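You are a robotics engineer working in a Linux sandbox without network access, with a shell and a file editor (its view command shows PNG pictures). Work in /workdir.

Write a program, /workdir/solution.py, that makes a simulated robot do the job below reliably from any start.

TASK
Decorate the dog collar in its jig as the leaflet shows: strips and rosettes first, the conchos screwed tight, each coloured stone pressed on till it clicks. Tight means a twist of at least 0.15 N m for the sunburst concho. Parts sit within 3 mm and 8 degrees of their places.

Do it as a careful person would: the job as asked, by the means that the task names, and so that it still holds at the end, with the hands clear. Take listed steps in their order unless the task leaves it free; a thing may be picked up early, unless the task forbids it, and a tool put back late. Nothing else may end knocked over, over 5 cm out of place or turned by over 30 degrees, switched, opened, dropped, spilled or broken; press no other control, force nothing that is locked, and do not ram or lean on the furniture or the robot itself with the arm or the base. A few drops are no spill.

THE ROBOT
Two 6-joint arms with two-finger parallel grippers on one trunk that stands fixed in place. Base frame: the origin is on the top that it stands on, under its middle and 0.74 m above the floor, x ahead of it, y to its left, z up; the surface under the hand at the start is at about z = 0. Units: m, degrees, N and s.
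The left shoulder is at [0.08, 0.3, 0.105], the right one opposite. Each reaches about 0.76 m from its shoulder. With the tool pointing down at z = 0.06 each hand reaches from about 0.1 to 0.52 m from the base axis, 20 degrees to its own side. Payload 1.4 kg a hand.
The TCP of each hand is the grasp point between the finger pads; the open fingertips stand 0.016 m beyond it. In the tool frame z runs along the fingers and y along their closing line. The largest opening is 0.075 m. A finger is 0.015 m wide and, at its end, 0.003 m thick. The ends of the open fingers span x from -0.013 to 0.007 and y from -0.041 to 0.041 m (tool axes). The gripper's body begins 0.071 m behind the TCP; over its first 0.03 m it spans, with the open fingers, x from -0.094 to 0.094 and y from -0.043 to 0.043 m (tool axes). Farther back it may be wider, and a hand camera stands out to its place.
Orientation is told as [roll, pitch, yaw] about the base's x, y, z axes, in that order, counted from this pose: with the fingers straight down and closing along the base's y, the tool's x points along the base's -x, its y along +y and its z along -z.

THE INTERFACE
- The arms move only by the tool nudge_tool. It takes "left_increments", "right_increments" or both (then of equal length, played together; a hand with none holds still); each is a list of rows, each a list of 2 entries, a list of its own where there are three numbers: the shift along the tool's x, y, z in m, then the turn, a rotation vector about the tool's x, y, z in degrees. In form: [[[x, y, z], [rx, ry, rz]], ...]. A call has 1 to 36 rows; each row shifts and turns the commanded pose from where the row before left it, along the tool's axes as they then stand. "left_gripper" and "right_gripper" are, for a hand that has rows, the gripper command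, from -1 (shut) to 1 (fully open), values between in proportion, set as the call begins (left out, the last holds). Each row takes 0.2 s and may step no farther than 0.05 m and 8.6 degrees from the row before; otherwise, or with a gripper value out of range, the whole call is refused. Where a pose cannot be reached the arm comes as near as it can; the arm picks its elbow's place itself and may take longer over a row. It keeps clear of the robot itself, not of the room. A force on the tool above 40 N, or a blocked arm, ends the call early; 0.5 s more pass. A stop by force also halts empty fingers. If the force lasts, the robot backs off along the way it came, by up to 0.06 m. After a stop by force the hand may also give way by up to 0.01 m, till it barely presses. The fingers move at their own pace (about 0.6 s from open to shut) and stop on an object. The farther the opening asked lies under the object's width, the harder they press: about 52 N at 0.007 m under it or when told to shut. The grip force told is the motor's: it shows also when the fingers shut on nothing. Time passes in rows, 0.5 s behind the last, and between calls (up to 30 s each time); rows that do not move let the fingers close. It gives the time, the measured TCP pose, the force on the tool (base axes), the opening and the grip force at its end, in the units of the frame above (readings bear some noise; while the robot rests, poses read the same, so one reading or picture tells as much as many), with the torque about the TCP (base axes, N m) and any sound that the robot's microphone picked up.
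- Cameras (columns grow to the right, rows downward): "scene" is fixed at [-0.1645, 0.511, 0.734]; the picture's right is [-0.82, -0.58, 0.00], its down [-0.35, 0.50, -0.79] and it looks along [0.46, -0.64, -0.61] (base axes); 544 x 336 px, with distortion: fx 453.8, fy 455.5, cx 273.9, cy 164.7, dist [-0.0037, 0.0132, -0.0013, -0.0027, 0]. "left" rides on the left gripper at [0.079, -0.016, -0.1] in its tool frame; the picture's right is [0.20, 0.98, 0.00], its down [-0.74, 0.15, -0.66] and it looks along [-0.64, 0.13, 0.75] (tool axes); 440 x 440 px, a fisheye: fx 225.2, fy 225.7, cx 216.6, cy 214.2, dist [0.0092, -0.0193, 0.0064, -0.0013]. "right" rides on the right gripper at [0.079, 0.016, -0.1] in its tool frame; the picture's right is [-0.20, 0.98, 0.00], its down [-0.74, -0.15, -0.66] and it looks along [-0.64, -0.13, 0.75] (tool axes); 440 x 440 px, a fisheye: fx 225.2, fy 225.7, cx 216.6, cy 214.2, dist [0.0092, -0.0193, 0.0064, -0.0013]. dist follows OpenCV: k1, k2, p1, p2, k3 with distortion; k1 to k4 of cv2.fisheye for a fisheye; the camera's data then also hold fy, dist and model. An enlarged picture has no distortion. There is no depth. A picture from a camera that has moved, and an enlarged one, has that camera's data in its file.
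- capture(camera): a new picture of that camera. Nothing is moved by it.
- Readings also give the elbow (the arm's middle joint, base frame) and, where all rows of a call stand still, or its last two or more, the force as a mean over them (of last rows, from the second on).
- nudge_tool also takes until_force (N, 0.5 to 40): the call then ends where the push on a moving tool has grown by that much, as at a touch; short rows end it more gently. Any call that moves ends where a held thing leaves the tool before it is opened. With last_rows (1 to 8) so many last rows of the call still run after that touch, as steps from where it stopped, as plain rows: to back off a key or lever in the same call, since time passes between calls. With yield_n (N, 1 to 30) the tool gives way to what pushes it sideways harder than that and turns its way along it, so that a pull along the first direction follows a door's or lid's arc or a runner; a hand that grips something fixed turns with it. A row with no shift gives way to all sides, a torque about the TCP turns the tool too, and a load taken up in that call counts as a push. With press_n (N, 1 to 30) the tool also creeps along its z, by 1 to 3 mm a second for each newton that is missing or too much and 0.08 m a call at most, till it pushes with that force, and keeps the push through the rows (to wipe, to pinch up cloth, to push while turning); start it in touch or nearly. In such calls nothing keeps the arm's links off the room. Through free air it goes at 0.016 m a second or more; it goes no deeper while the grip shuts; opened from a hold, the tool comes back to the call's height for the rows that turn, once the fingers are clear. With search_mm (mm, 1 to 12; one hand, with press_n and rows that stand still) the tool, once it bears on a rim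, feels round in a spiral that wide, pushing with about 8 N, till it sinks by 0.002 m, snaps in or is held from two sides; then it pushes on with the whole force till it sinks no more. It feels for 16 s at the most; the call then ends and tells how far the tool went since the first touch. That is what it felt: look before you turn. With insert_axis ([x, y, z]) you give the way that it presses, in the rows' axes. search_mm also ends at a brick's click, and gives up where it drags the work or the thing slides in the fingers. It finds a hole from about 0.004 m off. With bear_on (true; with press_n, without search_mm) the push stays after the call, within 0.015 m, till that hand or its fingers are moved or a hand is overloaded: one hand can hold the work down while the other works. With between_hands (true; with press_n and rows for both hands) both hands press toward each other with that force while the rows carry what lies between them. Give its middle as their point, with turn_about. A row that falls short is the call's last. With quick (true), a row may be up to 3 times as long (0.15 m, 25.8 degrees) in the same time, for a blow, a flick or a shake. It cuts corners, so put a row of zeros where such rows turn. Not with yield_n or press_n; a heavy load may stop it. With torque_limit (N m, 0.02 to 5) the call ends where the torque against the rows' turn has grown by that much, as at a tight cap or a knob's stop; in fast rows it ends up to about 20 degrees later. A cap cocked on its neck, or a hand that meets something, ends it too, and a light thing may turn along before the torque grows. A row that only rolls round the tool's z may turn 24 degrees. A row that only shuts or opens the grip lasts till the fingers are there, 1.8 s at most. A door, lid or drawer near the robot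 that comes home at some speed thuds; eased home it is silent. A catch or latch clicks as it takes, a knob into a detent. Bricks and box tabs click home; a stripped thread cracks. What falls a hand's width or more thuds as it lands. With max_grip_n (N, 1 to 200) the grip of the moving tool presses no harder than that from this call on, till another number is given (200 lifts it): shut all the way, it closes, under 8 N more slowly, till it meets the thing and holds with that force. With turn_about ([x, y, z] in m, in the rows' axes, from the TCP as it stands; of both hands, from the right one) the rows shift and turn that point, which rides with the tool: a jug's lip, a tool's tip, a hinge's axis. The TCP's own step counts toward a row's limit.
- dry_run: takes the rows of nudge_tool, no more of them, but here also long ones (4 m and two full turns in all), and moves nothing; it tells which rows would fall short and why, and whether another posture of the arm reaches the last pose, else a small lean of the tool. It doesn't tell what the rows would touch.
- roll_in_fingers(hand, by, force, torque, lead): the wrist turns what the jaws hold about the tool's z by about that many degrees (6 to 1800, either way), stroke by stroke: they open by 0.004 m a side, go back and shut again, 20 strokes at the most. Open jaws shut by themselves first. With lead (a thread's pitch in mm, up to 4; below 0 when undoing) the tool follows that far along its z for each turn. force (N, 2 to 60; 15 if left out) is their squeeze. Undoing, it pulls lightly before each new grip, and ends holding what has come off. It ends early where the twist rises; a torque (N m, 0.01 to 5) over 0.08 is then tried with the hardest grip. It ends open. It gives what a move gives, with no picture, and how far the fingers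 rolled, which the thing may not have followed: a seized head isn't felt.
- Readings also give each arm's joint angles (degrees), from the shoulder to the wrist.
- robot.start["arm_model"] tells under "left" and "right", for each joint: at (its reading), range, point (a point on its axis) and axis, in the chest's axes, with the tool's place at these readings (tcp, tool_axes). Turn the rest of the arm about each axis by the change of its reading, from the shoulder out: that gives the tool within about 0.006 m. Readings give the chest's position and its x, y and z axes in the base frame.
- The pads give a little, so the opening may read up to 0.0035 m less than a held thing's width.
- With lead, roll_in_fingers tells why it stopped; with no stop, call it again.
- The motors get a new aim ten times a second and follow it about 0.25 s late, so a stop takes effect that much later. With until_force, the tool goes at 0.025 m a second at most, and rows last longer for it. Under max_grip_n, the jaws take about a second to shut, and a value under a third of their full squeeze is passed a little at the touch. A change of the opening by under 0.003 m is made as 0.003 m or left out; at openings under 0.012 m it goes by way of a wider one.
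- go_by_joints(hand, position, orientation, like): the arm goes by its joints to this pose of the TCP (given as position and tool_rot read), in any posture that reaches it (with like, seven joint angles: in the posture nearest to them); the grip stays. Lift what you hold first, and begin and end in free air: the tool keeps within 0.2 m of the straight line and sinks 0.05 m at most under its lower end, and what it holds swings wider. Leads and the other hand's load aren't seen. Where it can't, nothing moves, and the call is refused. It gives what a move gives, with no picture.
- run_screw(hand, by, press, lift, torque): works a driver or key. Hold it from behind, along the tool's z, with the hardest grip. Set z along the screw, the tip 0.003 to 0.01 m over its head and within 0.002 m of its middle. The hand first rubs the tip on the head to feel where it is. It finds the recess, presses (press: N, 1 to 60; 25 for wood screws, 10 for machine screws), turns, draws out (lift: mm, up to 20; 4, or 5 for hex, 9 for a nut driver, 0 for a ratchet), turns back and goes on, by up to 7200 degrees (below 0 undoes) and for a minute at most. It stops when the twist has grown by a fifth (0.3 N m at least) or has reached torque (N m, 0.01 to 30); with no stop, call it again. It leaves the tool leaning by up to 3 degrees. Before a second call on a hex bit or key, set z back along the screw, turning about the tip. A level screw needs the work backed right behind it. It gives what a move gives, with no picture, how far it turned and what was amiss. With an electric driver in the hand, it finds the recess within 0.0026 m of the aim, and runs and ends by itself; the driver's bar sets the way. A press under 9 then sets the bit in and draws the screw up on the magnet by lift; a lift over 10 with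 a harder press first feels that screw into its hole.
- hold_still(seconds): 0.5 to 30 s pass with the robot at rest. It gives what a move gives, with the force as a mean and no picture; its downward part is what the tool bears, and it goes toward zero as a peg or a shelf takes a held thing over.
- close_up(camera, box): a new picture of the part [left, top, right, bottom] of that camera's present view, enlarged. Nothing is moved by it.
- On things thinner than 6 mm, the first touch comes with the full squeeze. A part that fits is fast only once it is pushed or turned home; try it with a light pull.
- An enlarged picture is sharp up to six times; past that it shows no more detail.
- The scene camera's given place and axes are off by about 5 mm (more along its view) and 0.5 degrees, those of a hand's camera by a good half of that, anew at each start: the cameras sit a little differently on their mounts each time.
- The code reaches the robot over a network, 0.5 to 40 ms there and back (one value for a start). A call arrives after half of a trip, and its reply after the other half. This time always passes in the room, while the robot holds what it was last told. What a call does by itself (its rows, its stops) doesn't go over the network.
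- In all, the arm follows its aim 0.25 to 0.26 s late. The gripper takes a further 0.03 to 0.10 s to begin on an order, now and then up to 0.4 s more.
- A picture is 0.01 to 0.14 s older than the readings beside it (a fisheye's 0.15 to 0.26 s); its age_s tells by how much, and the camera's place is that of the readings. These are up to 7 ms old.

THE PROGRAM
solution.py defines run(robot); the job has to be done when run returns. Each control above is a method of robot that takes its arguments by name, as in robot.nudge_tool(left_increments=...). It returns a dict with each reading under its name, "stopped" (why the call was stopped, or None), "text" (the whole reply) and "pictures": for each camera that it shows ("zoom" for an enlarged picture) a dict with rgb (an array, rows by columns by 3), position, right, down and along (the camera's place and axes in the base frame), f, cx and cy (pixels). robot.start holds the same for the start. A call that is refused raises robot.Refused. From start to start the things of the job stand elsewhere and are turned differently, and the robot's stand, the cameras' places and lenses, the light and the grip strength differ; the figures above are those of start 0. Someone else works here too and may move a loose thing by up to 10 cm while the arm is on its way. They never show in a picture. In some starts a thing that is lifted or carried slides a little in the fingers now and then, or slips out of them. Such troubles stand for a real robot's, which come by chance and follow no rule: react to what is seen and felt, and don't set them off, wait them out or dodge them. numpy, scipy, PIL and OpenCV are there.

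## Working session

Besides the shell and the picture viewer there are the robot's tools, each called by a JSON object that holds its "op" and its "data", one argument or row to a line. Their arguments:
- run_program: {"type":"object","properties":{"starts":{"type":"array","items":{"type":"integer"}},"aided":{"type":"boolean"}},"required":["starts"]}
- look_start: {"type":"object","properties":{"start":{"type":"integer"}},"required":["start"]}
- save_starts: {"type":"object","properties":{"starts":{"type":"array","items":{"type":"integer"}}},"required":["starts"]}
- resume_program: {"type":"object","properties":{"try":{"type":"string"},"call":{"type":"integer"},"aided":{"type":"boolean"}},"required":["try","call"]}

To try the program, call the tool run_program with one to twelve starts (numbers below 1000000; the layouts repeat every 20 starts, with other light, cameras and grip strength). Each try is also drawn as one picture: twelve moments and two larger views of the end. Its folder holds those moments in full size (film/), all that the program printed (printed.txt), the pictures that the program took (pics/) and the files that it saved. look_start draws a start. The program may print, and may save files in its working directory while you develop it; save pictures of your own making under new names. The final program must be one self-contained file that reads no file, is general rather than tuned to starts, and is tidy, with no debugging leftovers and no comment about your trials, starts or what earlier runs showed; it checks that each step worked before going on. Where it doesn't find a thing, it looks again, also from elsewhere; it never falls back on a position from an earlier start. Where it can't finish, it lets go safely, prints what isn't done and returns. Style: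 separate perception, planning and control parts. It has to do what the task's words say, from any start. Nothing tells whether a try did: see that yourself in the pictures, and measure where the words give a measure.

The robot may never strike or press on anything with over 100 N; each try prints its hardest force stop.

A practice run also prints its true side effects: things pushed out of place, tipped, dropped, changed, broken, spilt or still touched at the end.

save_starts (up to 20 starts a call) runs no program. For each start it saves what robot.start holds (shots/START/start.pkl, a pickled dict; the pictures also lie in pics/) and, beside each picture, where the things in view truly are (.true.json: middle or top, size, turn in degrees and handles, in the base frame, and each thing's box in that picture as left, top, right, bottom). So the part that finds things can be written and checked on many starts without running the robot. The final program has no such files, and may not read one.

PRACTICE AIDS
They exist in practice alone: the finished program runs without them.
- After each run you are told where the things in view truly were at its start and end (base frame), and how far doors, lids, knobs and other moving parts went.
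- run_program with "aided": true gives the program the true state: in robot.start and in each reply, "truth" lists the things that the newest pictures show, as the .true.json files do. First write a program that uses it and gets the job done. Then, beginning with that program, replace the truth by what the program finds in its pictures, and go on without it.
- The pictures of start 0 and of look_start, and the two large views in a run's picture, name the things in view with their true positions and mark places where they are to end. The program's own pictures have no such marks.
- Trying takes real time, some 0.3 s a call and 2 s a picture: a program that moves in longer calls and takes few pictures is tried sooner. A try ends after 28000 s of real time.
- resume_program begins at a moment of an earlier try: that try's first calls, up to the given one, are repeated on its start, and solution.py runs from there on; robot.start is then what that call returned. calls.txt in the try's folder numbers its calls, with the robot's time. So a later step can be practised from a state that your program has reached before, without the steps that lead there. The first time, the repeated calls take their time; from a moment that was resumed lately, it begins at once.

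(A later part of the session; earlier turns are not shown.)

{"op": "run_program", "data": {
  "starts": [40,41,42,43,44,45,46,47,48,49],
  "aided": true
}}

```text
start 40: the program ran to its end; ended at 32 s after 49 calls; force stops 0; side effects: none; picture: runs/016_start40/film.png
truly, at the start (base frame, m): leather overlay strip middle [0.34, 0.042, 0.018], turned -87.0 degrees; leather overlay strip middle [0.346, -0.282, 0.018], turned -90.0 degrees; leather rosette middle [0.275, -0.025, 0.018], turned -90.0 degrees; leather rosette middle [0.275, -0.315, 0.018], turned -90.0 degrees; leather rosette middle [0.275, 0.095, 0.018], turned -90.0 degrees; sunburst concho middle [0.257, 0.239, 0.005], turned 98.0 degrees; sunburst concho middle [0.235, -0.425, 0.005], turned -144.0 degrees; sunburst concho middle [0.255, -0.162, 0.013], turned 159.0 degrees; stone stud middle [0.309, -0.374, 0.006], turned -79.0 degrees; stone stud middle [0.384, -0.301, 0.006], turned -111.0 degrees; stone stud middle [0.285, -0.231, 0.014], turned -171.0 degrees; stone stud middle [0.398, -0.194, 0.006], turned -45.0 degrees; stone stud middle [0.39, -0.012, 0.006], turned 142.0 degrees; stone stud middle [0.315, 0.143, 0.01], turned 160.0 degrees; knurled pommel nut middle [0.315, 0.305, 0.011], turned 90.0 degrees; steel butt ring middle [0.32, 0.38, 0.005], turned -90.0 degrees
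truly, at the end (base frame, m): leather overlay strip middle [0.34, 0.042, 0.018], turned -87.0 degrees; leather overlay strip middle [0.346, -0.282, 0.018], turned -90.0 degrees; leather rosette middle [0.275, -0.025, 0.018], turned -90.0 degrees; leather rosette middle [0.275, -0.315, 0.018], turned -90.0 degrees; leather rosette middle [0.275, 0.095, 0.018], turned -90.0 degrees; sunburst concho middle [0.257, 0.239, 0.005], turned 98.0 degrees; sunburst concho middle [0.235, -0.425, 0.005], turned -144.0 degrees; sunburst concho middle [0.255, -0.162, 0.013], turned 159.0 degrees; stone stud middle [0.309, -0.374, 0.006], turned -79.0 degrees; stone stud middle [0.384, -0.301, 0.006], turned -111.0 degrees; stone stud middle [0.285, -0.231, 0.014], turned -171.0 degrees; stone stud middle [0.398, -0.194, 0.006], turned -45.0 degrees; stone stud middle [0.39, -0.012, 0.006], turned 142.0 degrees; stone stud middle [0.315, 0.143, 0.01], turned 160.0 degrees; leather handle ring middle [0.24, 0.325, 0.007], turned -90.0 degrees; knurled pommel nut middle [0.315, 0.305, 0.011], turned 90.0 degrees
0.86 0.90 0.90 0.87 0.86 0.92 0.91 0.95 13

start 41: the program ran to its end; ended at 31 s after 49 calls; force stops 0; side effects: none; picture: runs/016_start41/film.png
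truly, at the start (base frame, m): leather overlay strip middle [0.395, 0.209, 0.018], turned -94.0 degrees; leather overlay strip middle [0.385, -0.135, 0.018], turned -90.0 degrees; leather rosette middle [0.325, 0.125, 0.018], turned -90.0 degrees; leather rosette middle [0.325, -0.165, 0.018], turned -90.0 degrees; leather rosette middle [0.325, 0.245, 0.018], turned -90.0 degrees; sunburst concho middle [0.332, 0.358, 0.005], turned 3.0 degrees; sunburst concho middle [0.456, -0.218, 0.005], turned -40.0 degrees; sunburst concho middle [0.448, -0.139, 0.005], turned -163.0 degrees; stone stud middle [0.348, -0.026, 0.014], turned 173.0 degrees; stone stud middle [0.303, -0.083, 0.014], turned -3.0 degrees; stone stud middle [0.351, -0.283, 0.006], turned 166.0 degrees; stone stud middle [0.426, -0.051, 0.006], turned 78.0 degrees; stone stud middle [0.156, 0.174, 0.006], turned -171.0 degrees; stone stud middle [0.44, -0.011, 0.006], turned 160.0 degrees; knurled pommel nut middle [0.365, 0.455, 0.011], turned 90.0 degrees; leather handle ring middle [0.29, 0.475, 0.007], turned -90.0 degrees
truly, at the end (base frame, m): leather overlay strip middle [0.395, 0.209, 0.018], turned -94.0 degrees; leather overlay strip middle [0.385, -0.135, 0.018], turned -90.0 degrees; leather rosette middle [0.325, 0.125, 0.018], turned -90.0 degrees; leather rosette middle [0.325, -0.165, 0.018], turned -90.0 degrees; leather rosette middle [0.325, 0.245, 0.018], turned -90.0 degrees; sunburst concho middle [0.332, 0.358, 0.005], turned 3.0 degrees; sunburst concho middle [0.456, -0.218, 0.005], turned -40.0 degrees; sunburst concho middle [0.448, -0.139, 0.005], turned -163.0 degrees; stone stud middle [0.348, -0.026, 0.014], turned 173.0 degrees; stone stud middle [0.303,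 -0.083, 0.014], turned -3.0 degrees; stone stud middle [0.351, -0.283, 0.006], turned 166.0 degrees; stone stud middle [0.426, -0.051, 0.006], turned 78.0 degrees; stone stud middle [0.156, 0.174, 0.006], turned -171.0 degrees; stone stud middle [0.44, -0.011, 0.006], turned 160.0 degrees; leather handle ring middle [0.29, 0.475, 0.007], turned -90.0 degrees; leather handle ring middle [0.22, 0.485, 0.007], turned -90.0 degrees
0.99 0.94 0.92 0.92 0.87 0.96 0.91 0.92 13

start 42: the program ran to its end; ended at 31 s after 49 calls; force stops 0; side effects: none; picture: runs/016_start42/film.png
truly, at the start (base frame, m): leather overlay strip middle [0.383, 0.051, 0.014], turned -82.0 degrees; leather overlay strip middle [0.379, -0.234, 0.018], turned -83.0 degrees; leather rosette middle [0.325, 0.025, 0.018], turned -90.0 degrees; leather rosette middle [0.325, -0.265, 0.018], turned -90.0 degrees; leather rosette middle [0.325, 0.145, 0.018], turned -90.0 degrees; sunburst concho middle [0.333, 0.258, 0.005], turned -148.0 degrees; sunburst concho middle [0.341, -0.075, 0.013], turned -30.0 degrees; sunburst concho middle [0.336, -0.14, 0.013], turned -87.0 degrees; stone stud middle [0.289, -0.219, 0.006], turned 2.0 degrees; stone stud middle [0.36, -0.031, 0.014], turned -167.0 degrees; stone stud middle [0.453, 0.016, 0.006], turned -134.0 degrees; stone stud middle [0.46, 0.156, 0.006], turned 47.0 degrees; stone stud middle [0.445, -0.225, 0.006], turned -60.0 degrees; stone stud middle [0.344, -0.339, 0.006], turned 151.0 degrees; knurled pommel nut middle [0.365, 0.355, 0.011], turned 90.0 degrees; leather handle ring middle [0.29, 0.375, 0.007], turned -90.0 degrees
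truly, at the end (base frame, m): leather overlay strip middle [0.383, 0.051, 0.014], turned -82.0 degrees; leather overlay strip middle [0.379, -0.234, 0.018], turned -83.0 degrees; leather rosette middle [0.325, 0.025, 0.018], turned -90.0 degrees; leather rosette middle [0.325, -0.265, 0.018], turned -90.0 degrees; leather rosette middle [0.325, 0.145, 0.018], turned -90.0 degrees; sunburst concho middle [0.333, 0.258, 0.005], turned -148.0 degrees; sunburst concho middle [0.341, -0.075, 0.013], turned -30.0 degrees; sunburst concho middle [0.336, -0.14, 0.013], turned -87.0 degrees; stone stud middle [0.289, -0.219, 0.006], turned 2.0 degrees; stone stud middle [0.36, -0.031, 0.014], turned -167.0 degrees; stone stud middle [0.453, 0.016, 0.006], turned -134.0 degrees; stone stud middle [0.46, 0.156, 0.006], turned 47.0 degrees; stone stud middle [0.445, -0.225, 0.006], turned -60.0 degrees; stone stud middle [0.344, -0.339, 0.006], turned 151.0 degrees; leather handle ring middle [0.29, 0.375, 0.007], turned -90.0 degrees; leather handle ring middle [0.22, 0.385, 0.007], turned -90.0 degrees
1.00 1.00 1.00 1.00 1.00 1.00 1.00 1.00 13

start 43: the program ran to its end; ended at 32 s after 50 calls; force stops 0; side effects: none; picture: runs/016_start43/film.png
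truly, at the start (base frame, m): leather overlay strip middle [0.334, 0.009, 0.018], turned -89.0 degrees; leather overlay strip middle [0.337, -0.335, 0.018], turned -82.0 degrees; leather rosette middle [0.275, -0.075, 0.018], turned -90.0 degrees; leather rosette middle [0.275, -0.365, 0.018], turned -90.0 degrees; leather rosette middle [0.275, 0.045, 0.018], turned -90.0 degrees; sunburst concho middle [0.395, -0.036, 0.005], turned -111.0 degrees; sunburst concho middle [0.306, -0.461, 0.005], turned 116.0 degrees; sunburst concho middle [0.381, -0.226, 0.005], turned 68.0 degrees; stone stud middle [0.134, -0.032, 0.006], turned -23.0 degrees; stone stud middle [0.306, -0.134, 0.014], turned 160.0 degrees; stone stud middle [0.266, -0.234, 0.014], turned -159.0 degrees; stone stud middle [0.412, 0.076, 0.006], turned 159.0 degrees; stone stud middle [0.303, -0.249, 0.014], turned 28.0 degrees; stone stud middle [0.398, -0.097, 0.006], turned 107.0 degrees; knurled pommel nut middle [0.315, 0.255, 0.011], turned 90.0 degrees; steel butt ring middle [0.32, 0.33, 0.005], turned -90.0 degrees
truly, at the end (base frame, m): leather overlay strip middle [0.334, 0.009, 0.018], turned -89.0 degrees; leather overlay strip middle [0.337, -0.335, 0.018], turned -82.0 degrees; leather rosette middle [0.275, -0.075, 0.018], turned -90.0 degrees; leather rosette middle [0.275, -0.365, 0.018], turned -90.0 degrees; leather rosette middle [0.275, 0.045, 0.018], turned -90.0 degrees; sunburst concho middle [0.395, -0.036, 0.005], turned -111.0 degrees; sunburst concho middle [0.306, -0.461, 0.005], turned 116.0 degrees; sunburst concho middle [0.381, -0.226, 0.005], turned 68.0 degrees; stone stud middle [0.134, -0.032, 0.006], turned -23.0 degrees; stone stud middle [0.306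, -0.134, 0.014], turned 160.0 degrees; stone stud middle [0.266, -0.234, 0.014], turned -159.0 degrees; stone stud middle [0.412, 0.076, 0.006], turned 159.0 degrees; stone stud middle [0.303, -0.249, 0.014], turned 28.0 degrees; stone stud middle [0.398, -0.097, 0.006], turned 107.0 degrees; leather handle ring middle [0.24, 0.275, 0.007], turned -90.0 degrees; knurled pommel nut middle [0.315, 0.255, 0.011], turned 90.0 degrees
0.96 0.95 0.95 0.97 0.96 0.94 1.00 0.97 14

start 44: the program ran to its end; ended at 30 s after 48 calls; force stops 0; side effects: none; picture: runs/016_start44/film.png
truly, at the start (base frame, m): leather overlay strip middle [0.397, 0.115, 0.018], turned -90.0 degrees; leather overlay strip middle [0.354, -0.151, 0.01], turned -97.0 degrees; leather rosette middle [0.325, 0.025, 0.018], turned -90.0 degrees; leather rosette middle [0.325, -0.265, 0.018], turned -90.0 degrees; leather rosette middle [0.325, 0.145, 0.018], turned -90.0 degrees; sunburst concho middle [0.275, 0.232, 0.005], turned 3.0 degrees; sunburst concho middle [0.455, -0.256, 0.005], turned -155.0 degrees; sunburst concho middle [0.451, -0.32, 0.005], turned -149.0 degrees; stone stud middle [0.36, -0.055, 0.014], turned 130.0 degrees; stone stud middle [0.444, 0.07, 0.006], turned 74.0 degrees; stone stud middle [0.451, 0.032, 0.006], turned -84.0 degrees; stone stud middle [0.434, -0.136, 0.006], turned -174.0 degrees; stone stud middle [0.343, 0.239, 0.006], turned -106.0 degrees; stone stud middle [0.152, -0.105, 0.006], turned -76.0 degrees; knurled pommel nut middle [0.365, 0.355, 0.011], turned 90.0 degrees; leather handle ring middle [0.29, 0.375, 0.007], turned -90.0 degrees
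truly, at the end (base frame, m): leather overlay strip middle [0.397, 0.115, 0.018], turned -90.0 degrees; leather overlay strip middle [0.354, -0.151, 0.01], turned -97.0 degrees; leather rosette middle [0.325, 0.025, 0.018], turned -90.0 degrees; leather rosette middle [0.325, -0.265, 0.018], turned -90.0 degrees; leather rosette middle [0.325, 0.145, 0.018], turned -90.0 degrees; sunburst concho middle [0.275, 0.232, 0.005], turned 3.0 degrees; sunburst concho middle [0.455, -0.256, 0.005], turned -155.0 degrees; sunburst concho middle [0.451, -0.32, 0.005], turned -149.0 degrees; stone stud middle [0.36, -0.055, 0.014], turned 130.0 degrees; stone stud middle [0.444, 0.07, 0.006], turned 74.0 degrees; stone stud middle [0.451, 0.032, 0.006], turned -84.0 degrees; stone stud middle [0.434, -0.136, 0.006], turned -174.0 degrees; stone stud middle [0.343, 0.239, 0.006], turned -106.0 degrees; stone stud middle [0.152, -0.105, 0.006], turned -76.0 degrees; leather handle ring middle [0.29, 0.375, 0.007], turned -90.0 degrees; knurled pommel nut middle [0.365, 0.355, 0.011], turned 90.0 degrees
1.00 0.98 0.95 0.94 0.85 0.94 0.97 0.93 12

start 45: the program ran to its end; ended at 37 s after 74 calls; force stops 0; side effects: none; picture: runs/016_start45/film.png
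truly, at the start (base frame, m): leather overlay strip middle [0.335, -0.035, 0.018], turned -90.0 degrees; leather overlay strip middle [0.325, -0.384, 0.018], turned -85.0 degrees; leather rosette middle [0.275, -0.125, 0.018], turned -90.0 degrees; leather rosette middle [0.275, -0.415, 0.018], turned -90.0 degrees; leather rosette middle [0.275, -0.005, 0.018], turned -90.0 degrees; sunburst concho middle [0.318, -0.18, 0.013], turned 116.0 degrees; sunburst concho middle [0.248, -0.473, 0.005], turned -84.0 degrees; sunburst concho middle [0.406, -0.281, 0.005], turned 155.0 degrees; stone stud middle [0.281, -0.233, 0.014], turned -134.0 degrees; stone stud middle [0.369, -0.206, 0.01], turned 28.0 degrees; stone stud middle [0.406, -0.215, 0.006], turned -4.0 degrees; stone stud middle [0.241, -0.245, 0.006], turned -144.0 degrees; stone stud middle [0.413, -0.113, 0.006], turned -177.0 degrees; stone stud middle [0.357, -0.485, 0.006], turned 59.0 degrees; steel butt ring middle [0.32, 0.28, 0.005], turned -90.0 degrees; knurled pommel nut middle [0.315, 0.205, 0.011], turned 90.0 degrees
truly, at the end (base frame, m): leather overlay strip middle [0.335, -0.035, 0.018], turned -90.0 degrees; leather overlay strip middle [0.325, -0.384, 0.018], turned -85.0 degrees; leather rosette middle [0.275, -0.125, 0.018], turned -90.0 degrees; leather rosette middle [0.275, -0.415, 0.018], turned -90.0 degrees; leather rosette middle [0.275, -0.005, 0.018], turned -90.0 degrees; sunburst concho middle [0.318, -0.18, 0.013], turned 116.0 degrees; sunburst concho middle [0.248, -0.473, 0.005], turned -84.0 degrees; sunburst concho middle [0.406, -0.281, 0.005], turned 155.0 degrees; stone stud middle [0.281, -0.233, 0.014], turned -134.0 degrees; stone stud middle [0.369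, -0.206, 0.01], turned 28.0 degrees; stone stud middle [0.406, -0.215, 0.006], turned -4.0 degrees; stone stud middle [0.241, -0.245, 0.006], turned -144.0 degrees; stone stud middle [0.413, -0.113, 0.006], turned -177.0 degrees; stone stud middle [0.357, -0.485, 0.006], turned 59.0 degrees; leather handle ring middle [0.24, 0.225, 0.007], turned -90.0 degrees; knurled pommel nut middle [0.315, 0.205, 0.011], turned 90.0 degrees
1.00 0.98 0.94 1.00 1.00 0.95 1.00 0.97 12

start 46: the program ran to its end; ended at 31 s after 49 calls; force stops 0; side effects: none; picture: runs/016_start46/film.png
truly, at the start (base frame, m): leather overlay strip middle [0.375, 0.209, 0.018], turned -86.0 degrees; leather overlay strip middle [0.357, -0.07, 0.01], turned -99.0 degrees; leather rosette middle [0.325, 0.125, 0.018], turned -90.0 degrees; leather rosette middle [0.325, -0.165, 0.018], turned -90.0 degrees; leather rosette middle [0.325, 0.245, 0.018], turned -90.0 degrees; sunburst concho middle [0.431, 0.223, 0.005], turned -69.0 degrees; sunburst concho middle [0.292, -0.091, 0.01], turned 27.0 degrees; sunburst concho middle [0.359, -0.235, 0.005], turned -131.0 degrees; stone stud middle [0.433, -0.09, 0.006], turned 35.0 degrees; stone stud middle [0.395, 0.038, 0.014], turned -136.0 degrees; stone stud middle [0.284, 0.079, 0.006], turned -84.0 degrees; stone stud middle [0.408, -0.281, 0.006], turned -11.0 degrees; stone stud middle [0.376, 0.096, 0.014], turned -102.0 degrees; stone stud middle [0.452, -0.026, 0.006], turned 7.0 degrees; knurled pommel nut middle [0.365, 0.455, 0.011], turned 90.0 degrees; leather handle ring middle [0.29, 0.475, 0.007], turned -90.0 degrees
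truly, at the end (base frame, m): leather overlay strip middle [0.375, 0.209, 0.018], turned -86.0 degrees; leather overlay strip middle [0.357, -0.07, 0.01], turned -99.0 degrees; leather rosette middle [0.325, 0.125, 0.018], turned -90.0 degrees; leather rosette middle [0.325, -0.165, 0.018], turned -90.0 degrees; leather rosette middle [0.325, 0.245, 0.018], turned -90.0 degrees; sunburst concho middle [0.431, 0.223, 0.005], turned -69.0 degrees; sunburst concho middle [0.292, -0.091, 0.01], turned 27.0 degrees; sunburst concho middle [0.359, -0.235, 0.005], turned -131.0 degrees; stone stud middle [0.433, -0.09, 0.006], turned 35.0 degrees; stone stud middle [0.395, 0.038, 0.014], turned -136.0 degrees; stone stud middle [0.284, 0.079, 0.006], turned -84.0 degrees; stone stud middle [0.408, -0.281, 0.006], turned -11.0 degrees; stone stud middle [0.376, 0.096, 0.014], turned -102.0 degrees; stone stud middle [0.452, -0.026, 0.006], turned 7.0 degrees; leather handle ring middle [0.29, 0.475, 0.007], turned -90.0 degrees; leather handle ring middle [0.22, 0.485, 0.007], turned -90.0 degrees
0.98 0.98 0.98 0.99 0.97 0.99 0.98 0.97 13

start 47: the program ran to its end; ended at 30 s after 49 calls; force stops 0; side effects: none; picture: runs/016_start47/film.png
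truly, at the start (base frame, m): leather overlay strip middle [0.335, 0.165, 0.018], turned -90.0 degrees; leather overlay strip middle [0.335, -0.073, 0.01], turned -92.0 degrees; leather rosette middle [0.275, 0.075, 0.018], turned -90.0 degrees; leather rosette middle [0.275, -0.215, 0.018], turned -90.0 degrees; leather rosette middle [0.275, 0.195, 0.018], turned -90.0 degrees; sunburst concho middle [0.256, -0.046, 0.013], turned 176.0 degrees; sunburst concho middle [0.236, -0.344, 0.005], turned -37.0 degrees; stone stud middle [0.399, -0.227, 0.006], turned 16.0 degrees; stone stud middle [0.393, 0.158, 0.006], turned 1.0 degrees; stone stud middle [0.378, -0.102, 0.006], turned 158.0 degrees; stone stud middle [0.401, 0.047, 0.006], turned -50.0 degrees; stone stud middle [0.243, 0.263, 0.006], turned 116.0 degrees; stone stud middle [0.256, -0.15, 0.014], turned -147.0 degrees; knurled pommel nut middle [0.315, 0.405, 0.011], turned 90.0 degrees; steel butt ring middle [0.32, 0.48, 0.005], turned -90.0 degrees; leather handle ring middle [0.24, 0.425, 0.007], turned -90.0 degrees
truly, at the end (base frame, m): leather overlay strip middle [0.335, 0.165, 0.018], turned -90.0 degrees; leather overlay strip middle [0.335, -0.073, 0.01], turned -92.0 degrees; leather rosette middle [0.275, 0.075, 0.018], turned -90.0 degrees; leather rosette middle [0.275, -0.215, 0.018], turned -90.0 degrees; leather rosette middle [0.275, 0.195, 0.018], turned -90.0 degrees; sunburst concho middle [0.187, 0.287, 0.005], turned 160.0 degrees; sunburst concho middle [0.256, -0.046, 0.013], turned 176.0 degrees; sunburst concho middle [0.236, -0.344, 0.005], turned -37.0 degrees; stone stud middle [0.399, -0.227, 0.006], turned 16.0 degrees; stone stud middle [0.393, 0.158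, 0.006], turned 1.0 degrees; stone stud middle [0.378, -0.102, 0.006], turned 158.0 degrees; stone stud middle [0.401, 0.047, 0.006], turned -50.0 degrees; stone stud middle [0.243, 0.263, 0.006], turned 116.0 degrees; stone stud middle [0.256, -0.15, 0.014], turned -147.0 degrees; knurled pommel nut middle [0.315, 0.405, 0.011], turned 90.0 degrees; leather handle ring middle [0.24, 0.425, 0.007], turned -90.0 degrees
0.99 0.98 0.94 0.97 1.00 0.95 0.96 0.98 13

start 48: the program ran to its end; ended at 30 s after 48 calls; force stops 0; side effects: none; picture: runs/016_start48/film.png
truly, at the start (base frame, m): leather overlay strip middle [0.337, 0.062, 0.018], turned -86.0 degrees; leather overlay strip middle [0.337, -0.283, 0.018], turned -87.0 degrees; leather rosette middle [0.275, -0.025, 0.018], turned -90.0 degrees; leather rosette middle [0.275, -0.315, 0.018], turned -90.0 degrees; leather rosette middle [0.275, 0.095, 0.018], turned -90.0 degrees; sunburst concho middle [0.137, 0.187, 0.005], turned -102.0 degrees; sunburst concho middle [0.398, -0.281, 0.005], turned 53.0 degrees; sunburst concho middle [0.295, -0.43, 0.005], turned -9.0 degrees; stone stud middle [0.407, -0.067, 0.006], turned 59.0 degrees; stone stud middle [0.392, -0.126, 0.006], turned -86.0 degrees; stone stud middle [0.296, -0.188, 0.014], turned 171.0 degrees; stone stud middle [0.315, -0.11, 0.014], turned -177.0 degrees; stone stud middle [0.404, 0.016, 0.006], turned -138.0 degrees; stone stud middle [0.236, -0.118, 0.006], turned 113.0 degrees; knurled pommel nut middle [0.315, 0.305, 0.011], turned 90.0 degrees; steel butt ring middle [0.32, 0.38, 0.005], turned -90.0 degrees
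truly, at the end (base frame, m): leather overlay strip middle [0.337, 0.062, 0.018], turned -86.0 degrees; leather overlay strip middle [0.337, -0.283, 0.018], turned -87.0 degrees; leather rosette middle [0.275, -0.025, 0.018], turned -90.0 degrees; leather rosette middle [0.275, -0.315, 0.018], turned -90.0 degrees; leather rosette middle [0.275, 0.095, 0.018], turned -90.0 degrees; sunburst concho middle [0.137, 0.187, 0.005], turned -102.0 degrees; sunburst concho middle [0.398, -0.281, 0.005], turned 53.0 degrees; sunburst concho middle [0.295, -0.43, 0.005], turned -9.0 degrees; stone stud middle [0.407, -0.067, 0.006], turned 59.0 degrees; stone stud middle [0.392, -0.126, 0.006], turned -86.0 degrees; stone stud middle [0.296, -0.188, 0.014], turned 171.0 degrees; stone stud middle [0.315, -0.11, 0.014], turned -177.0 degrees; stone stud middle [0.404, 0.016, 0.006], turned -138.0 degrees; stone stud middle [0.236, -0.118, 0.006], turned 113.0 degrees; leather handle ring middle [0.24, 0.325, 0.007], turned -90.0 degrees; knurled pommel nut middle [0.315, 0.305, 0.011], turned 90.0 degrees
1.00 0.95 0.93 0.98 0.99 0.93 0.97 0.96 12

start 49: the program ran to its end; ended at 30 s after 49 calls; force stops 0; side effects: none; picture: runs/016_start49/film.png
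truly, at the start (base frame, m): leather overlay strip middle [0.384, -0.008, 0.017], turned -87.0 degrees; leather overlay strip middle [0.386, -0.281, 0.015], turned -92.0 degrees; leather rosette middle [0.325, -0.075, 0.018], turned -90.0 degrees; leather rosette middle [0.325, -0.365, 0.018], turned -90.0 degrees; leather rosette middle [0.325, 0.045, 0.018], turned -90.0 degrees; sunburst concho middle [0.404, -0.099, 0.013], turned -105.0 degrees; sunburst concho middle [0.452, -0.209, 0.005], turned 85.0 degrees; sunburst concho middle [0.303, -0.167, 0.013], turned -136.0 degrees; stone stud middle [0.174, -0.145, 0.006], turned -178.0 degrees; stone stud middle [0.347, -0.252, 0.014], turned -11.0 degrees; stone stud middle [0.446, -0.296, 0.006], turned -23.0 degrees; stone stud middle [0.193, -0.448, 0.006], turned -27.0 degrees; stone stud middle [0.429, -0.441, 0.006], turned -71.0 degrees; stone stud middle [0.368, -0.145, 0.014], turned -163.0 degrees; knurled pommel nut middle [0.365, 0.255, 0.011], turned 90.0 degrees; steel butt ring middle [0.37, 0.33, 0.005], turned -90.0 degrees
truly, at the end (base frame, m): leather overlay strip middle [0.384, -0.008, 0.017], turned -87.0 degrees; leather overlay strip middle [0.386, -0.281, 0.015], turned -92.0 degrees; leather rosette middle [0.325, -0.075, 0.018], turned -90.0 degrees; leather rosette middle [0.325, -0.365, 0.018], turned -90.0 degrees; leather rosette middle [0.325, 0.045, 0.018], turned -90.0 degrees; sunburst concho middle [0.404, -0.099, 0.013], turned -105.0 degrees; sunburst concho middle [0.452, -0.209, 0.005], turned 85.0 degrees; sunburst concho middle [0.303, -0.167, 0.013], turned -136.0 degrees; stone stud middle [0.174, -0.145, 0.006], turned -178.0 degrees; stone stud middle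 [0.347, -0.252, 0.014], turned -11.0 degrees; stone stud middle [0.446, -0.296, 0.006], turned -23.0 degrees; stone stud middle [0.193, -0.448, 0.006], turned -27.0 degrees; stone stud middle [0.429, -0.441, 0.006], turned -71.0 degrees; stone stud middle [0.368, -0.145, 0.014], turned -163.0 degrees; leather handle ring middle [0.29, 0.275, 0.007], turned -90.0 degrees; leather handle ring middle [0.22, 0.285, 0.007], turned -90.0 degrees
0.96 0.93 0.91 0.95 0.95 0.92 0.95 0.90 13
```

{"op": "run_program", "data": {
  "starts": [50,51,52,53,54,55,56,57,58,59],
  "aided": true
}}

```text
start 50: the program ran to its end; ended at 34 s after 47 calls; force stops 0; side effects: none; picture: runs/017_start50/film.png
truly, at the start (base frame, m): leather overlay strip middle [0.336, 0.057, 0.018], turned -86.0 degrees; leather overlay strip middle [0.328, -0.201, 0.01], turned -91.0 degrees; leather rosette middle [0.275, -0.025, 0.018], turned -90.0 degrees; leather rosette middle [0.275, -0.315, 0.018], turned -90.0 degrees; leather rosette middle [0.275, 0.095, 0.018], turned -90.0 degrees; sunburst concho middle [0.261, -0.099, 0.013], turned 128.0 degrees; sunburst concho middle [0.276, -0.23, 0.013], turned -105.0 degrees; stone stud middle [0.377, 0.046, 0.006], turned 93.0 degrees; stone stud middle [0.301, 0.205, 0.006], turned -89.0 degrees; stone stud middle [0.124, -0.036, 0.006], turned -65.0 degrees; stone stud middle [0.408, -0.116, 0.006], turned -77.0 degrees; stone stud middle [0.412, -0.308, 0.006], turned -39.0 degrees; stone stud middle [0.397, -0.031, 0.006], turned 61.0 degrees; knurled pommel nut middle [0.315, 0.305, 0.011], turned 90.0 degrees; steel butt ring middle [0.32, 0.38, 0.005], turned -90.0 degrees; leather handle ring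 middle [0.24, 0.325, 0.007], turned -90.0 degrees
truly, at the end (base frame, m): leather overlay strip middle [0.336, 0.057, 0.018], turned -86.0 degrees; leather overlay strip middle [0.328, -0.201, 0.01], turned -91.0 degrees; leather rosette middle [0.275, -0.025, 0.018], turned -90.0 degrees; leather rosette middle [0.275, -0.315, 0.018], turned -90.0 degrees; leather rosette middle [0.275, 0.095, 0.018], turned -90.0 degrees; sunburst concho middle [0.261, -0.099, 0.013], turned 128.0 degrees; sunburst concho middle [0.276, -0.23, 0.013], turned -105.0 degrees; sunburst concho middle [0.138, -0.42, 0.005], turned 83.0 degrees; stone stud middle [0.377, 0.046, 0.006], turned 93.0 degrees; stone stud middle [0.301, 0.205, 0.006], turned -89.0 degrees; stone stud middle [0.124, -0.036, 0.006], turned -65.0 degrees; stone stud middle [0.408, -0.116, 0.006], turned -77.0 degrees; stone stud middle [0.412, -0.308, 0.006], turned -39.0 degrees; stone stud middle [0.397, -0.031, 0.006], turned 61.0 degrees; leather handle ring middle [0.24, 0.325, 0.007], turned -90.0 degrees; knurled pommel nut middle [0.315, 0.305, 0.011], turned 90.0 degrees
1.00 0.99 0.95 0.99 0.99 0.98 0.96 0.96 11

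start 51: the program ran to its end; ended at 32 s after 48 calls; force stops 0; side effects: none; picture: runs/017_start51/film.png
truly, at the start (base frame, m): leather overlay strip middle [0.335, 0.165, 0.018], turned -90.0 degrees; leather overlay strip middle [0.335, -0.185, 0.018], turned -90.0 degrees; leather rosette middle [0.275, 0.075, 0.018], turned -90.0 degrees; leather rosette middle [0.275, -0.215, 0.018], turned -90.0 degrees; leather rosette middle [0.275, 0.195, 0.018], turned -90.0 degrees; sunburst concho middle [0.329, 0.057, 0.013], turned -19.0 degrees; sunburst concho middle [0.257, -0.349, 0.005], turned 88.0 degrees; sunburst concho middle [0.323, -0.044, 0.013], turned -93.0 degrees; stone stud middle [0.309, -0.324, 0.006], turned -66.0 degrees; stone stud middle [0.401, -0.196, 0.006], turned -164.0 degrees; stone stud middle [0.395, -0.002, 0.006], turned -179.0 degrees; stone stud middle [0.307, -0.109, 0.014], turned 4.0 degrees; stone stud middle [0.33, -0.283, 0.006], turned 6.0 degrees; stone stud middle [0.247, 0.242, 0.006], turned -12.0 degrees; knurled pommel nut middle [0.315, 0.405, 0.011], turned 90.0 degrees; steel butt ring middle [0.32, 0.48, 0.005], turned -90.0 degrees
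truly, at the end (base frame, m): leather overlay strip middle [0.335, 0.165, 0.018], turned -90.0 degrees; leather overlay strip middle [0.335, -0.185, 0.018], turned -90.0 degrees; leather rosette middle [0.275, 0.075, 0.018], turned -90.0 degrees; leather rosette middle [0.275, -0.215, 0.018], turned -90.0 degrees; leather rosette middle [0.275, 0.195, 0.018], turned -90.0 degrees; sunburst concho middle [0.329, 0.057, 0.013], turned -19.0 degrees; sunburst concho middle [0.257, -0.349, 0.005], turned 88.0 degrees; sunburst concho middle [0.323, -0.044, 0.013], turned -93.0 degrees; stone stud middle [0.309, -0.324, 0.006], turned -66.0 degrees; stone stud middle [0.401, -0.196, 0.006], turned -164.0 degrees; stone stud middle [0.395, -0.002, 0.006], turned -179.0 degrees; stone stud middle [0.307, -0.109, 0.014], turned 4.0 degrees; stone stud middle [0.33, -0.283, 0.006], turned 6.0 degrees; stone stud middle [0.247, 0.242, 0.006], turned -12.0 degrees; leather handle ring middle [0.24, 0.425, 0.007], turned -90.0 degrees; knurled pommel nut middle [0.315, 0.405, 0.011], turned 90.0 degrees
1.00 0.96 0.93 1.00 0.98 0.96 0.92 0.97 12

start 52: the program ran to its end; ended at 30 s after 50 calls; force stops 0; side effects: none; picture: runs/017_start52/film.png
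truly, at the start (base frame, m): leather overlay strip middle [0.381, 0.141, 0.017], turned -93.0 degrees; leather overlay strip middle [0.38, -0.13, 0.015], turned -93.0 degrees; leather rosette middle [0.325, 0.075, 0.018], turned -90.0 degrees; leather rosette middle [0.325, -0.215, 0.018], turned -90.0 degrees; leather rosette middle [0.325, 0.195, 0.018], turned -90.0 degrees; sunburst concho middle [0.306, 0.275, 0.005], turned -4.0 degrees; sunburst concho middle [0.337, -0.025, 0.013], turned -113.0 degrees; sunburst concho middle [0.324, -0.107, 0.013], turned -84.0 degrees; stone stud middle [0.438, 0.072, 0.006], turned 9.0 degrees; stone stud middle [0.371, 0.306, 0.006], turned -36.0 degrees; stone stud middle [0.31, -0.351, 0.006], turned 124.0 degrees; stone stud middle [0.439, -0.119, 0.006], turned 81.0 degrees; stone stud middle [0.43, -0.015, 0.006], turned 49.0 degrees; stone stud middle [0.188, -0.322, 0.006], turned -121.0 degrees; knurled pommel nut middle [0.365, 0.405, 0.011], turned 90.0 degrees; leather handle ring middle [0.29, 0.425, 0.007], turned -90.0 degrees
truly, at the end (base frame, m): leather overlay strip middle [0.381, 0.141, 0.017], turned -93.0 degrees; leather overlay strip middle [0.38, -0.13, 0.015], turned -93.0 degrees; leather rosette middle [0.325, 0.075, 0.018], turned -90.0 degrees; leather rosette middle [0.325, -0.215, 0.018], turned -90.0 degrees; leather rosette middle [0.325, 0.195, 0.018], turned -90.0 degrees; sunburst concho middle [0.306, 0.275, 0.005], turned -4.0 degrees; sunburst concho middle [0.337, -0.025, 0.013], turned -113.0 degrees; sunburst concho middle [0.324, -0.107, 0.013], turned -84.0 degrees; stone stud middle [0.438, 0.072, 0.006], turned 9.0 degrees; stone stud middle [0.371, 0.306, 0.006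], turned -36.0 degrees; stone stud middle [0.31, -0.351, 0.006], turned 124.0 degrees; stone stud middle [0.439, -0.119, 0.006], turned 81.0 degrees; stone stud middle [0.43, -0.015, 0.006], turned 49.0 degrees; stone stud middle [0.188, -0.322, 0.006], turned -121.0 degrees; leather handle ring middle [0.29, 0.425, 0.007], turned -90.0 degrees; knurled pommel nut middle [0.365, 0.405, 0.011], turned 90.0 degrees
1.00 1.00 1.00 1.00 1.00 1.00 0.99 1.00 14

start 53: the program ran to its end; ended at 31 s after 48 calls; force stops 0; side effects: none; picture: runs/017_start53/film.png
truly, at the start (base frame, m): leather overlay strip middle [0.339, 0.157, 0.018], turned -93.0 degrees; leather overlay strip middle [0.339, -0.187, 0.018], turned -84.0 degrees; leather rosette middle [0.275, 0.075, 0.018], turned -90.0 degrees; leather rosette middle [0.275, -0.215, 0.018], turned -90.0 degrees; leather rosette middle [0.275, 0.195, 0.018], turned -90.0 degrees; sunburst concho middle [0.326, 0.304, 0.005], turned -75.0 degrees; sunburst concho middle [0.398, -0.156, 0.005], turned -14.0 degrees; sunburst concho middle [0.247, -0.044, 0.012], turned -47.0 degrees; stone stud middle [0.391, 0.166, 0.006], turned 57.0 degrees; stone stud middle [0.268, 0.289, 0.006], turned 144.0 degrees; stone stud middle [0.409, 0.042, 0.006], turned -10.0 degrees; stone stud middle [0.238, 0.143, 0.006], turned 21.0 degrees; stone stud middle [0.4, -0.27, 0.006], turned 126.0 degrees; stone stud middle [0.303, -0.092, 0.014], turned -70.0 degrees; knurled pommel nut middle [0.315, 0.405, 0.011], turned 90.0 degrees; steel butt ring middle [0.32, 0.48, 0.005], turned -90.0 degrees
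truly, at the end (base frame, m): leather overlay strip middle [0.339, 0.157, 0.018], turned -93.0 degrees; leather overlay strip middle [0.339, -0.187, 0.018], turned -84.0 degrees; leather rosette middle [0.275, 0.075, 0.018], turned -90.0 degrees; leather rosette middle [0.275, -0.215, 0.018], turned -90.0 degrees; leather rosette middle [0.275, 0.195, 0.018], turned -90.0 degrees; sunburst concho middle [0.326, 0.304, 0.005], turned -75.0 degrees; sunburst concho middle [0.398, -0.156, 0.005], turned -14.0 degrees; sunburst concho middle [0.247, -0.044, 0.012], turned -47.0 degrees; stone stud middle [0.391, 0.166, 0.006], turned 57.0 degrees; stone stud middle [0.268, 0.289, 0.006], turned 144.0 degrees; stone stud middle [0.409, 0.042, 0.006], turned -10.0 degrees; stone stud middle [0.238, 0.143, 0.006], turned 21.0 degrees; stone stud middle [0.4, -0.27, 0.006], turned 126.0 degrees; stone stud middle [0.303, -0.092, 0.014], turned -70.0 degrees; knurled pommel nut middle [0.315, 0.405, 0.011], turned 90.0 degrees; leather handle ring middle [0.24, 0.425, 0.007], turned -90.0 degrees
0.94 0.92 0.92 0.89 0.95 0.94 0.90 0.90 12

start 54: the program ran to its end; ended at 30 s after 48 calls; force stops 0; side effects: none; picture: runs/017_start54/film.png
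truly, at the start (base frame, m): leather overlay strip middle [0.385, 0.115, 0.018], turned -90.0 degrees; leather overlay strip middle [0.349, -0.149, 0.01], turned -84.0 degrees; leather rosette middle [0.325, 0.025, 0.018], turned -90.0 degrees; leather rosette middle [0.325, -0.265, 0.018], turned -90.0 degrees; leather rosette middle [0.325, 0.145, 0.018], turned -90.0 degrees; sunburst concho middle [0.334, -0.318, 0.009], turned -118.0 degrees; sunburst concho middle [0.436, -0.208, 0.005], turned 48.0 degrees; stone stud middle [0.405, -0.389, 0.006], turned -86.0 degrees; stone stud middle [0.286, -0.185, 0.006], turned -161.0 degrees; stone stud middle [0.447, -0.117, 0.006], turned -177.0 degrees; stone stud middle [0.442, -0.013, 0.006], turned 130.0 degrees; stone stud middle [0.462, 0.08, 0.006], turned -101.0 degrees; stone stud middle [0.405, 0.193, 0.01], turned 123.0 degrees; knurled pommel nut middle [0.365, 0.355, 0.011], turned 90.0 degrees; leather handle ring middle [0.29, 0.375, 0.007], turned -90.0 degrees; steel butt ring middle [0.37, 0.43, 0.005], turned -90.0 degrees
truly, at the end (base frame, m): leather overlay strip middle [0.385, 0.115, 0.018], turned -90.0 degrees; leather overlay strip middle [0.349, -0.149, 0.01], turned -84.0 degrees; leather rosette middle [0.325, 0.025, 0.018], turned -90.0 degrees; leather rosette middle [0.325, -0.265, 0.018], turned -90.0 degrees; leather rosette middle [0.325, 0.145, 0.018], turned -90.0 degrees; sunburst concho middle [0.334, -0.318, 0.009], turned -118.0 degrees; sunburst concho middle [0.436, -0.208, 0.005], turned 48.0 degrees; stone stud middle [0.405, -0.389, 0.006], turned -86.0 degrees; stone stud middle [0.286, -0.185, 0.006], turned -161.0 degrees; stone stud middle [0.447, -0.117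, 0.006], turned -177.0 degrees; stone stud middle [0.442, -0.013, 0.006], turned 130.0 degrees; stone stud middle [0.462, 0.08, 0.006], turned -101.0 degrees; stone stud middle [0.405, 0.193, 0.01], turned 123.0 degrees; leather handle ring middle [0.29, 0.375, 0.007], turned -90.0 degrees; knurled pommel nut middle [0.365, 0.355, 0.011], turned 90.0 degrees; leather handle ring middle [0.3, 0.445, 0.007], turned -90.0 degrees
0.99 0.97 0.94 0.99 0.99 0.98 0.97 0.99 12

start 55: the program ran to its end; ended at 32 s after 48 calls; force stops 0; side effects: none; picture: runs/017_start55/film.png
truly, at the start (base frame, m): leather overlay strip middle [0.375, 0.214, 0.018], turned -91.0 degrees; leather overlay strip middle [0.381, -0.129, 0.018], turned -90.0 degrees; leather rosette middle [0.325, 0.125, 0.018], turned -90.0 degrees; leather rosette middle [0.325, -0.165, 0.018], turned -90.0 degrees; leather rosette middle [0.325, 0.245, 0.018], turned -90.0 degrees; sunburst concho middle [0.28, 0.351, 0.005], turned 31.0 degrees; sunburst concho middle [0.314, -0.058, 0.013], turned -127.0 degrees; sunburst concho middle [0.163, -0.213, 0.005], turned 45.0 degrees; stone stud middle [0.404, -0.026, 0.014], turned -50.0 degrees; stone stud middle [0.461, -0.094, 0.006], turned 18.0 degrees; stone stud middle [0.369, -0.213, 0.01], turned -149.0 degrees; stone stud middle [0.459, -0.026, 0.006], turned -59.0 degrees; stone stud middle [0.465, 0.075, 0.006], turned 99.0 degrees; stone stud middle [0.458, -0.188, 0.006], turned 5.0 degrees; knurled pommel nut middle [0.365, 0.455, 0.011], turned 90.0 degrees; leather handle ring middle [0.29, 0.475, 0.007], turned -90.0 degrees
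truly, at the end (base frame, m): leather overlay strip middle [0.375, 0.214, 0.018], turned -91.0 degrees; leather overlay strip middle [0.381, -0.129, 0.018], turned -90.0 degrees; leather rosette middle [0.325, 0.125, 0.018], turned -90.0 degrees; leather rosette middle [0.325, -0.165, 0.018], turned -90.0 degrees; leather rosette middle [0.325, 0.245, 0.018], turned -90.0 degrees; sunburst concho middle [0.28, 0.351, 0.005], turned 31.0 degrees; sunburst concho middle [0.314, -0.058, 0.013], turned -127.0 degrees; sunburst concho middle [0.163, -0.213, 0.005], turned 45.0 degrees; stone stud middle [0.404, -0.026, 0.014], turned -50.0 degrees; stone stud middle [0.461, -0.094, 0.006], turned 18.0 degrees; stone stud middle [0.369, -0.213, 0.01], turned -149.0 degrees; stone stud middle [0.459, -0.026, 0.006], turned -59.0 degrees; stone stud middle [0.465, 0.075, 0.006], turned 99.0 degrees; stone stud middle [0.458, -0.188, 0.006], turned 5.0 degrees; leather handle ring middle [0.29, 0.475, 0.007], turned -90.0 degrees; leather handle ring middle [0.22, 0.485, 0.007], turned -90.0 degrees
0.95 0.98 0.98 0.97 0.98 0.98 0.98 0.98 12

start 56: the program ran to its end; ended at 32 s after 48 calls; force stops 0; side effects: none; picture: runs/017_start56/film.png
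truly, at the start (base frame, m): leather overlay strip middle [0.395, -0.014, 0.018], turned -87.0 degrees; leather overlay strip middle [0.376, -0.338, 0.018], turned -88.0 degrees; leather rosette middle [0.325, -0.075, 0.018], turned -90.0 degrees; leather rosette middle [0.325, -0.365, 0.018], turned -90.0 degrees; leather rosette middle [0.325, 0.045, 0.018], turned -90.0 degrees; sunburst concho middle [0.433, 0.11, 0.005], turned -132.0 degrees; sunburst concho middle [0.432, -0.302, 0.005], turned 37.0 degrees; sunburst concho middle [0.371, -0.145, 0.013], turned 51.0 degrees; stone stud middle [0.465, -0.367, 0.006], turned 10.0 degrees; stone stud middle [0.243, 0.15, 0.006], turned -42.0 degrees; stone stud middle [0.444, -0.112, 0.006], turned -34.0 degrees; stone stud middle [0.447, -0.002, 0.006], turned 54.0 degrees; stone stud middle [0.178, -0.226, 0.006], turned 9.0 degrees; stone stud middle [0.461, -0.217, 0.006], turned -180.0 degrees; knurled pommel nut middle [0.365, 0.255, 0.011], turned 90.0 degrees; steel butt ring middle [0.37, 0.33, 0.005], turned -90.0 degrees
truly, at the end (base frame, m): leather overlay strip middle [0.395, -0.014, 0.018], turned -87.0 degrees; leather overlay strip middle [0.376, -0.338, 0.018], turned -88.0 degrees; leather rosette middle [0.325, -0.075, 0.018], turned -90.0 degrees; leather rosette middle [0.325, -0.365, 0.018], turned -90.0 degrees; leather rosette middle [0.325, 0.045, 0.018], turned -90.0 degrees; sunburst concho middle [0.433, 0.11, 0.005], turned -132.0 degrees; sunburst concho middle [0.432, -0.302, 0.005], turned 37.0 degrees; sunburst concho middle [0.371, -0.145, 0.013], turned 51.0 degrees; stone stud middle [0.465, -0.367, 0.006], turned 10.0 degrees; stone stud middle [0.243, 0.15,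 0.006], turned -42.0 degrees; stone stud middle [0.444, -0.112, 0.006], turned -34.0 degrees; stone stud middle [0.447, -0.002, 0.006], turned 54.0 degrees; stone stud middle [0.178, -0.226, 0.006], turned 9.0 degrees; stone stud middle [0.461, -0.217, 0.006], turned -180.0 degrees; leather handle ring middle [0.29, 0.275, 0.007], turned -90.0 degrees; leather handle ring middle [0.22, 0.285, 0.007], turned -90.0 degrees
0.99 0.95 0.95 0.92 0.93 0.97 0.86 0.96 12

start 57: the program ran to its end; ended at 30 s after 49 calls; force stops 0; side effects: none; picture: runs/017_start57/film.png
truly, at the start (base frame, m): leather overlay strip middle [0.382, 0.213, 0.018], turned -95.0 degrees; leather overlay strip middle [0.339, -0.082, 0.01], turned -86.0 degrees; leather rosette middle [0.325, 0.125, 0.018], turned -90.0 degrees; leather rosette middle [0.325, -0.165, 0.018], turned -90.0 degrees; leather rosette middle [0.325, 0.245, 0.018], turned -90.0 degrees; sunburst concho middle [0.316, 0.354, 0.005], turned -163.0 degrees; sunburst concho middle [0.45, -0.063, 0.005], turned -178.0 degrees; sunburst concho middle [0.447, -0.155, 0.005], turned 65.0 degrees; stone stud middle [0.364, -0.232, 0.006], turned 67.0 degrees; stone stud middle [0.456, 0.077, 0.006], turned 140.0 degrees; stone stud middle [0.181, -0.104, 0.006], turned 125.0 degrees; stone stud middle [0.339, 0.304, 0.006], turned -174.0 degrees; stone stud middle [0.376, 0.099, 0.014], turned 2.0 degrees; stone stud middle [0.451, 0.018, 0.006], turned -89.0 degrees; knurled pommel nut middle [0.365, 0.455, 0.011], turned 90.0 degrees; leather handle ring middle [0.29, 0.475, 0.007], turned -90.0 degrees
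truly, at the end (base frame, m): leather overlay strip middle [0.382, 0.213, 0.018], turned -95.0 degrees; leather overlay strip middle [0.339, -0.082, 0.01], turned -86.0 degrees; leather rosette middle [0.325, 0.125, 0.018], turned -90.0 degrees; leather rosette middle [0.325, -0.165, 0.018], turned -90.0 degrees; leather rosette middle [0.325, 0.245, 0.018], turned -90.0 degrees; sunburst concho middle [0.316, 0.354, 0.005], turned -163.0 degrees; sunburst concho middle [0.45, -0.063, 0.005], turned -178.0 degrees; sunburst concho middle [0.447, -0.155, 0.005], turned 65.0 degrees; stone stud middle [0.364, -0.232, 0.006], turned 67.0 degrees; stone stud middle [0.456, 0.077, 0.006], turned 140.0 degrees; stone stud middle [0.181, -0.104, 0.006], turned 125.0 degrees; stone stud middle [0.339, 0.304, 0.006], turned -174.0 degrees; stone stud middle [0.376, 0.099, 0.014], turned 2.0 degrees; stone stud middle [0.451, 0.018, 0.006], turned -89.0 degrees; leather handle ring middle [0.29, 0.475, 0.007], turned -90.0 degrees; knurled pommel nut middle [0.365, 0.455, 0.011], turned 90.0 degrees
1.00 1.00 1.00 1.00 1.00 0.98 0.99 0.97 13

start 58: the program ran to its end; ended at 31 s after 47 calls; force stops 0; side effects: none; picture: runs/017_start58/film.png
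truly, at the start (base frame, m): leather overlay strip middle [0.38, 0.169, 0.018], turned -89.0 degrees; leather overlay strip middle [0.387, -0.188, 0.018], turned -92.0 degrees; leather rosette middle [0.325, 0.075, 0.018], turned -90.0 degrees; leather rosette middle [0.325, -0.215, 0.018], turned -90.0 degrees; leather rosette middle [0.325, 0.195, 0.018], turned -90.0 degrees; sunburst concho middle [0.449, 0.13, 0.005], turned -103.0 degrees; sunburst concho middle [0.346, -0.101, 0.013], turned -104.0 degrees; sunburst concho middle [0.448, -0.196, 0.005], turned 71.0 degrees; stone stud middle [0.294, -0.312, 0.006], turned 56.0 degrees; stone stud middle [0.159, -0.043, 0.006], turned -137.0 degrees; stone stud middle [0.371, 0.083, 0.014], turned 9.0 degrees; stone stud middle [0.361, 0.028, 0.014], turned -126.0 degrees; stone stud middle [0.44, -0.013, 0.006], turned 175.0 degrees; stone stud middle [0.454, 0.028, 0.006], turned 84.0 degrees; knurled pommel nut middle [0.365, 0.405, 0.011], turned 90.0 degrees; leather handle ring middle [0.29, 0.425, 0.007], turned -90.0 degrees
truly, at the end (base frame, m): leather overlay strip middle [0.38, 0.169, 0.018], turned -89.0 degrees; leather overlay strip middle [0.387, -0.188, 0.018], turned -92.0 degrees; leather rosette middle [0.325, 0.075, 0.018], turned -90.0 degrees; leather rosette middle [0.325, -0.215, 0.018], turned -90.0 degrees; leather rosette middle [0.325, 0.195, 0.018], turned -90.0 degrees; sunburst concho middle [0.449, 0.13, 0.005], turned -103.0 degrees; sunburst concho middle [0.346, -0.101, 0.013], turned -104.0 degrees; sunburst concho middle [0.448, -0.196, 0.005], turned 71.0 degrees; stone stud middle [0.294, -0.312, 0.006], turned 56.0 degrees; stone stud middle [0.159, -0.043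, 0.006], turned -137.0 degrees; stone stud middle [0.371, 0.083, 0.014], turned 9.0 degrees; stone stud middle [0.361, 0.028, 0.014], turned -126.0 degrees; stone stud middle [0.44, -0.013, 0.006], turned 175.0 degrees; stone stud middle [0.454, 0.028, 0.006], turned 84.0 degrees; leather handle ring middle [0.29, 0.425, 0.007], turned -90.0 degrees; knurled pommel nut middle [0.365, 0.405, 0.011], turned 90.0 degrees
1.00 0.96 0.98 1.00 1.00 1.00 0.95 0.97 11

start 59: the program ran to its end; ended at 33 s after 48 calls; force stops 0; side effects: none; picture: runs/017_start59/film.png
truly, at the start (base frame, m): leather overlay strip middle [0.385, 0.015, 0.018], turned -90.0 degrees; leather overlay strip middle [0.375, -0.28, 0.015], turned -94.0 degrees; leather rosette middle [0.325, -0.075, 0.018], turned -90.0 degrees; leather rosette middle [0.325, -0.365, 0.018], turned -90.0 degrees; leather rosette middle [0.325, 0.045, 0.018], turned -90.0 degrees; sunburst concho middle [0.296, 0.159, 0.005], turned 105.0 degrees; sunburst concho middle [0.457, -0.33, 0.005], turned 109.0 degrees; sunburst concho middle [0.301, -0.187, 0.013], turned -120.0 degrees; stone stud middle [0.494, -0.407, 0.006], turned 44.0 degrees; stone stud middle [0.431, -0.126, 0.006], turned 59.0 degrees; stone stud middle [0.328, -0.446, 0.006], turned 23.0 degrees; stone stud middle [0.466, -0.176, 0.006], turned -98.0 degrees; stone stud middle [0.409, 0.109, 0.006], turned 106.0 degrees; stone stud middle [0.46, -0.074, 0.006], turned -168.0 degrees; knurled pommel nut middle [0.365, 0.255, 0.011], turned 90.0 degrees; steel butt ring middle [0.37, 0.33, 0.005], turned -90.0 degrees
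truly, at the end (base frame, m): leather overlay strip middle [0.385, 0.015, 0.018], turned -90.0 degrees; leather overlay strip middle [0.375, -0.28, 0.015], turned -94.0 degrees; leather rosette middle [0.325, -0.075, 0.018], turned -90.0 degrees; leather rosette middle [0.325, -0.365, 0.018], turned -90.0 degrees; leather rosette middle [0.325, 0.045, 0.018], turned -90.0 degrees; sunburst concho middle [0.296, 0.159, 0.005], turned 105.0 degrees; sunburst concho middle [0.457, -0.33, 0.005], turned 109.0 degrees; sunburst concho middle [0.301, -0.187, 0.013], turned -120.0 degrees; stone stud middle [0.494, -0.407, 0.006], turned 44.0 degrees; stone stud middle [0.431, -0.126, 0.006], turned 59.0 degrees; stone stud middle [0.328, -0.446, 0.006], turned 23.0 degrees; stone stud middle [0.466, -0.176, 0.006], turned -98.0 degrees; stone stud middle [0.409, 0.109, 0.006], turned 106.0 degrees; stone stud middle [0.46, -0.074, 0.006], turned -168.0 degrees; leather handle ring middle [0.22, 0.285, 0.007], turned -90.0 degrees; leather handle ring middle [0.29, 0.275, 0.007], turned -90.0 degrees
0.97 0.98 0.94 0.98 0.98 0.97 1.00 0.95 12
```

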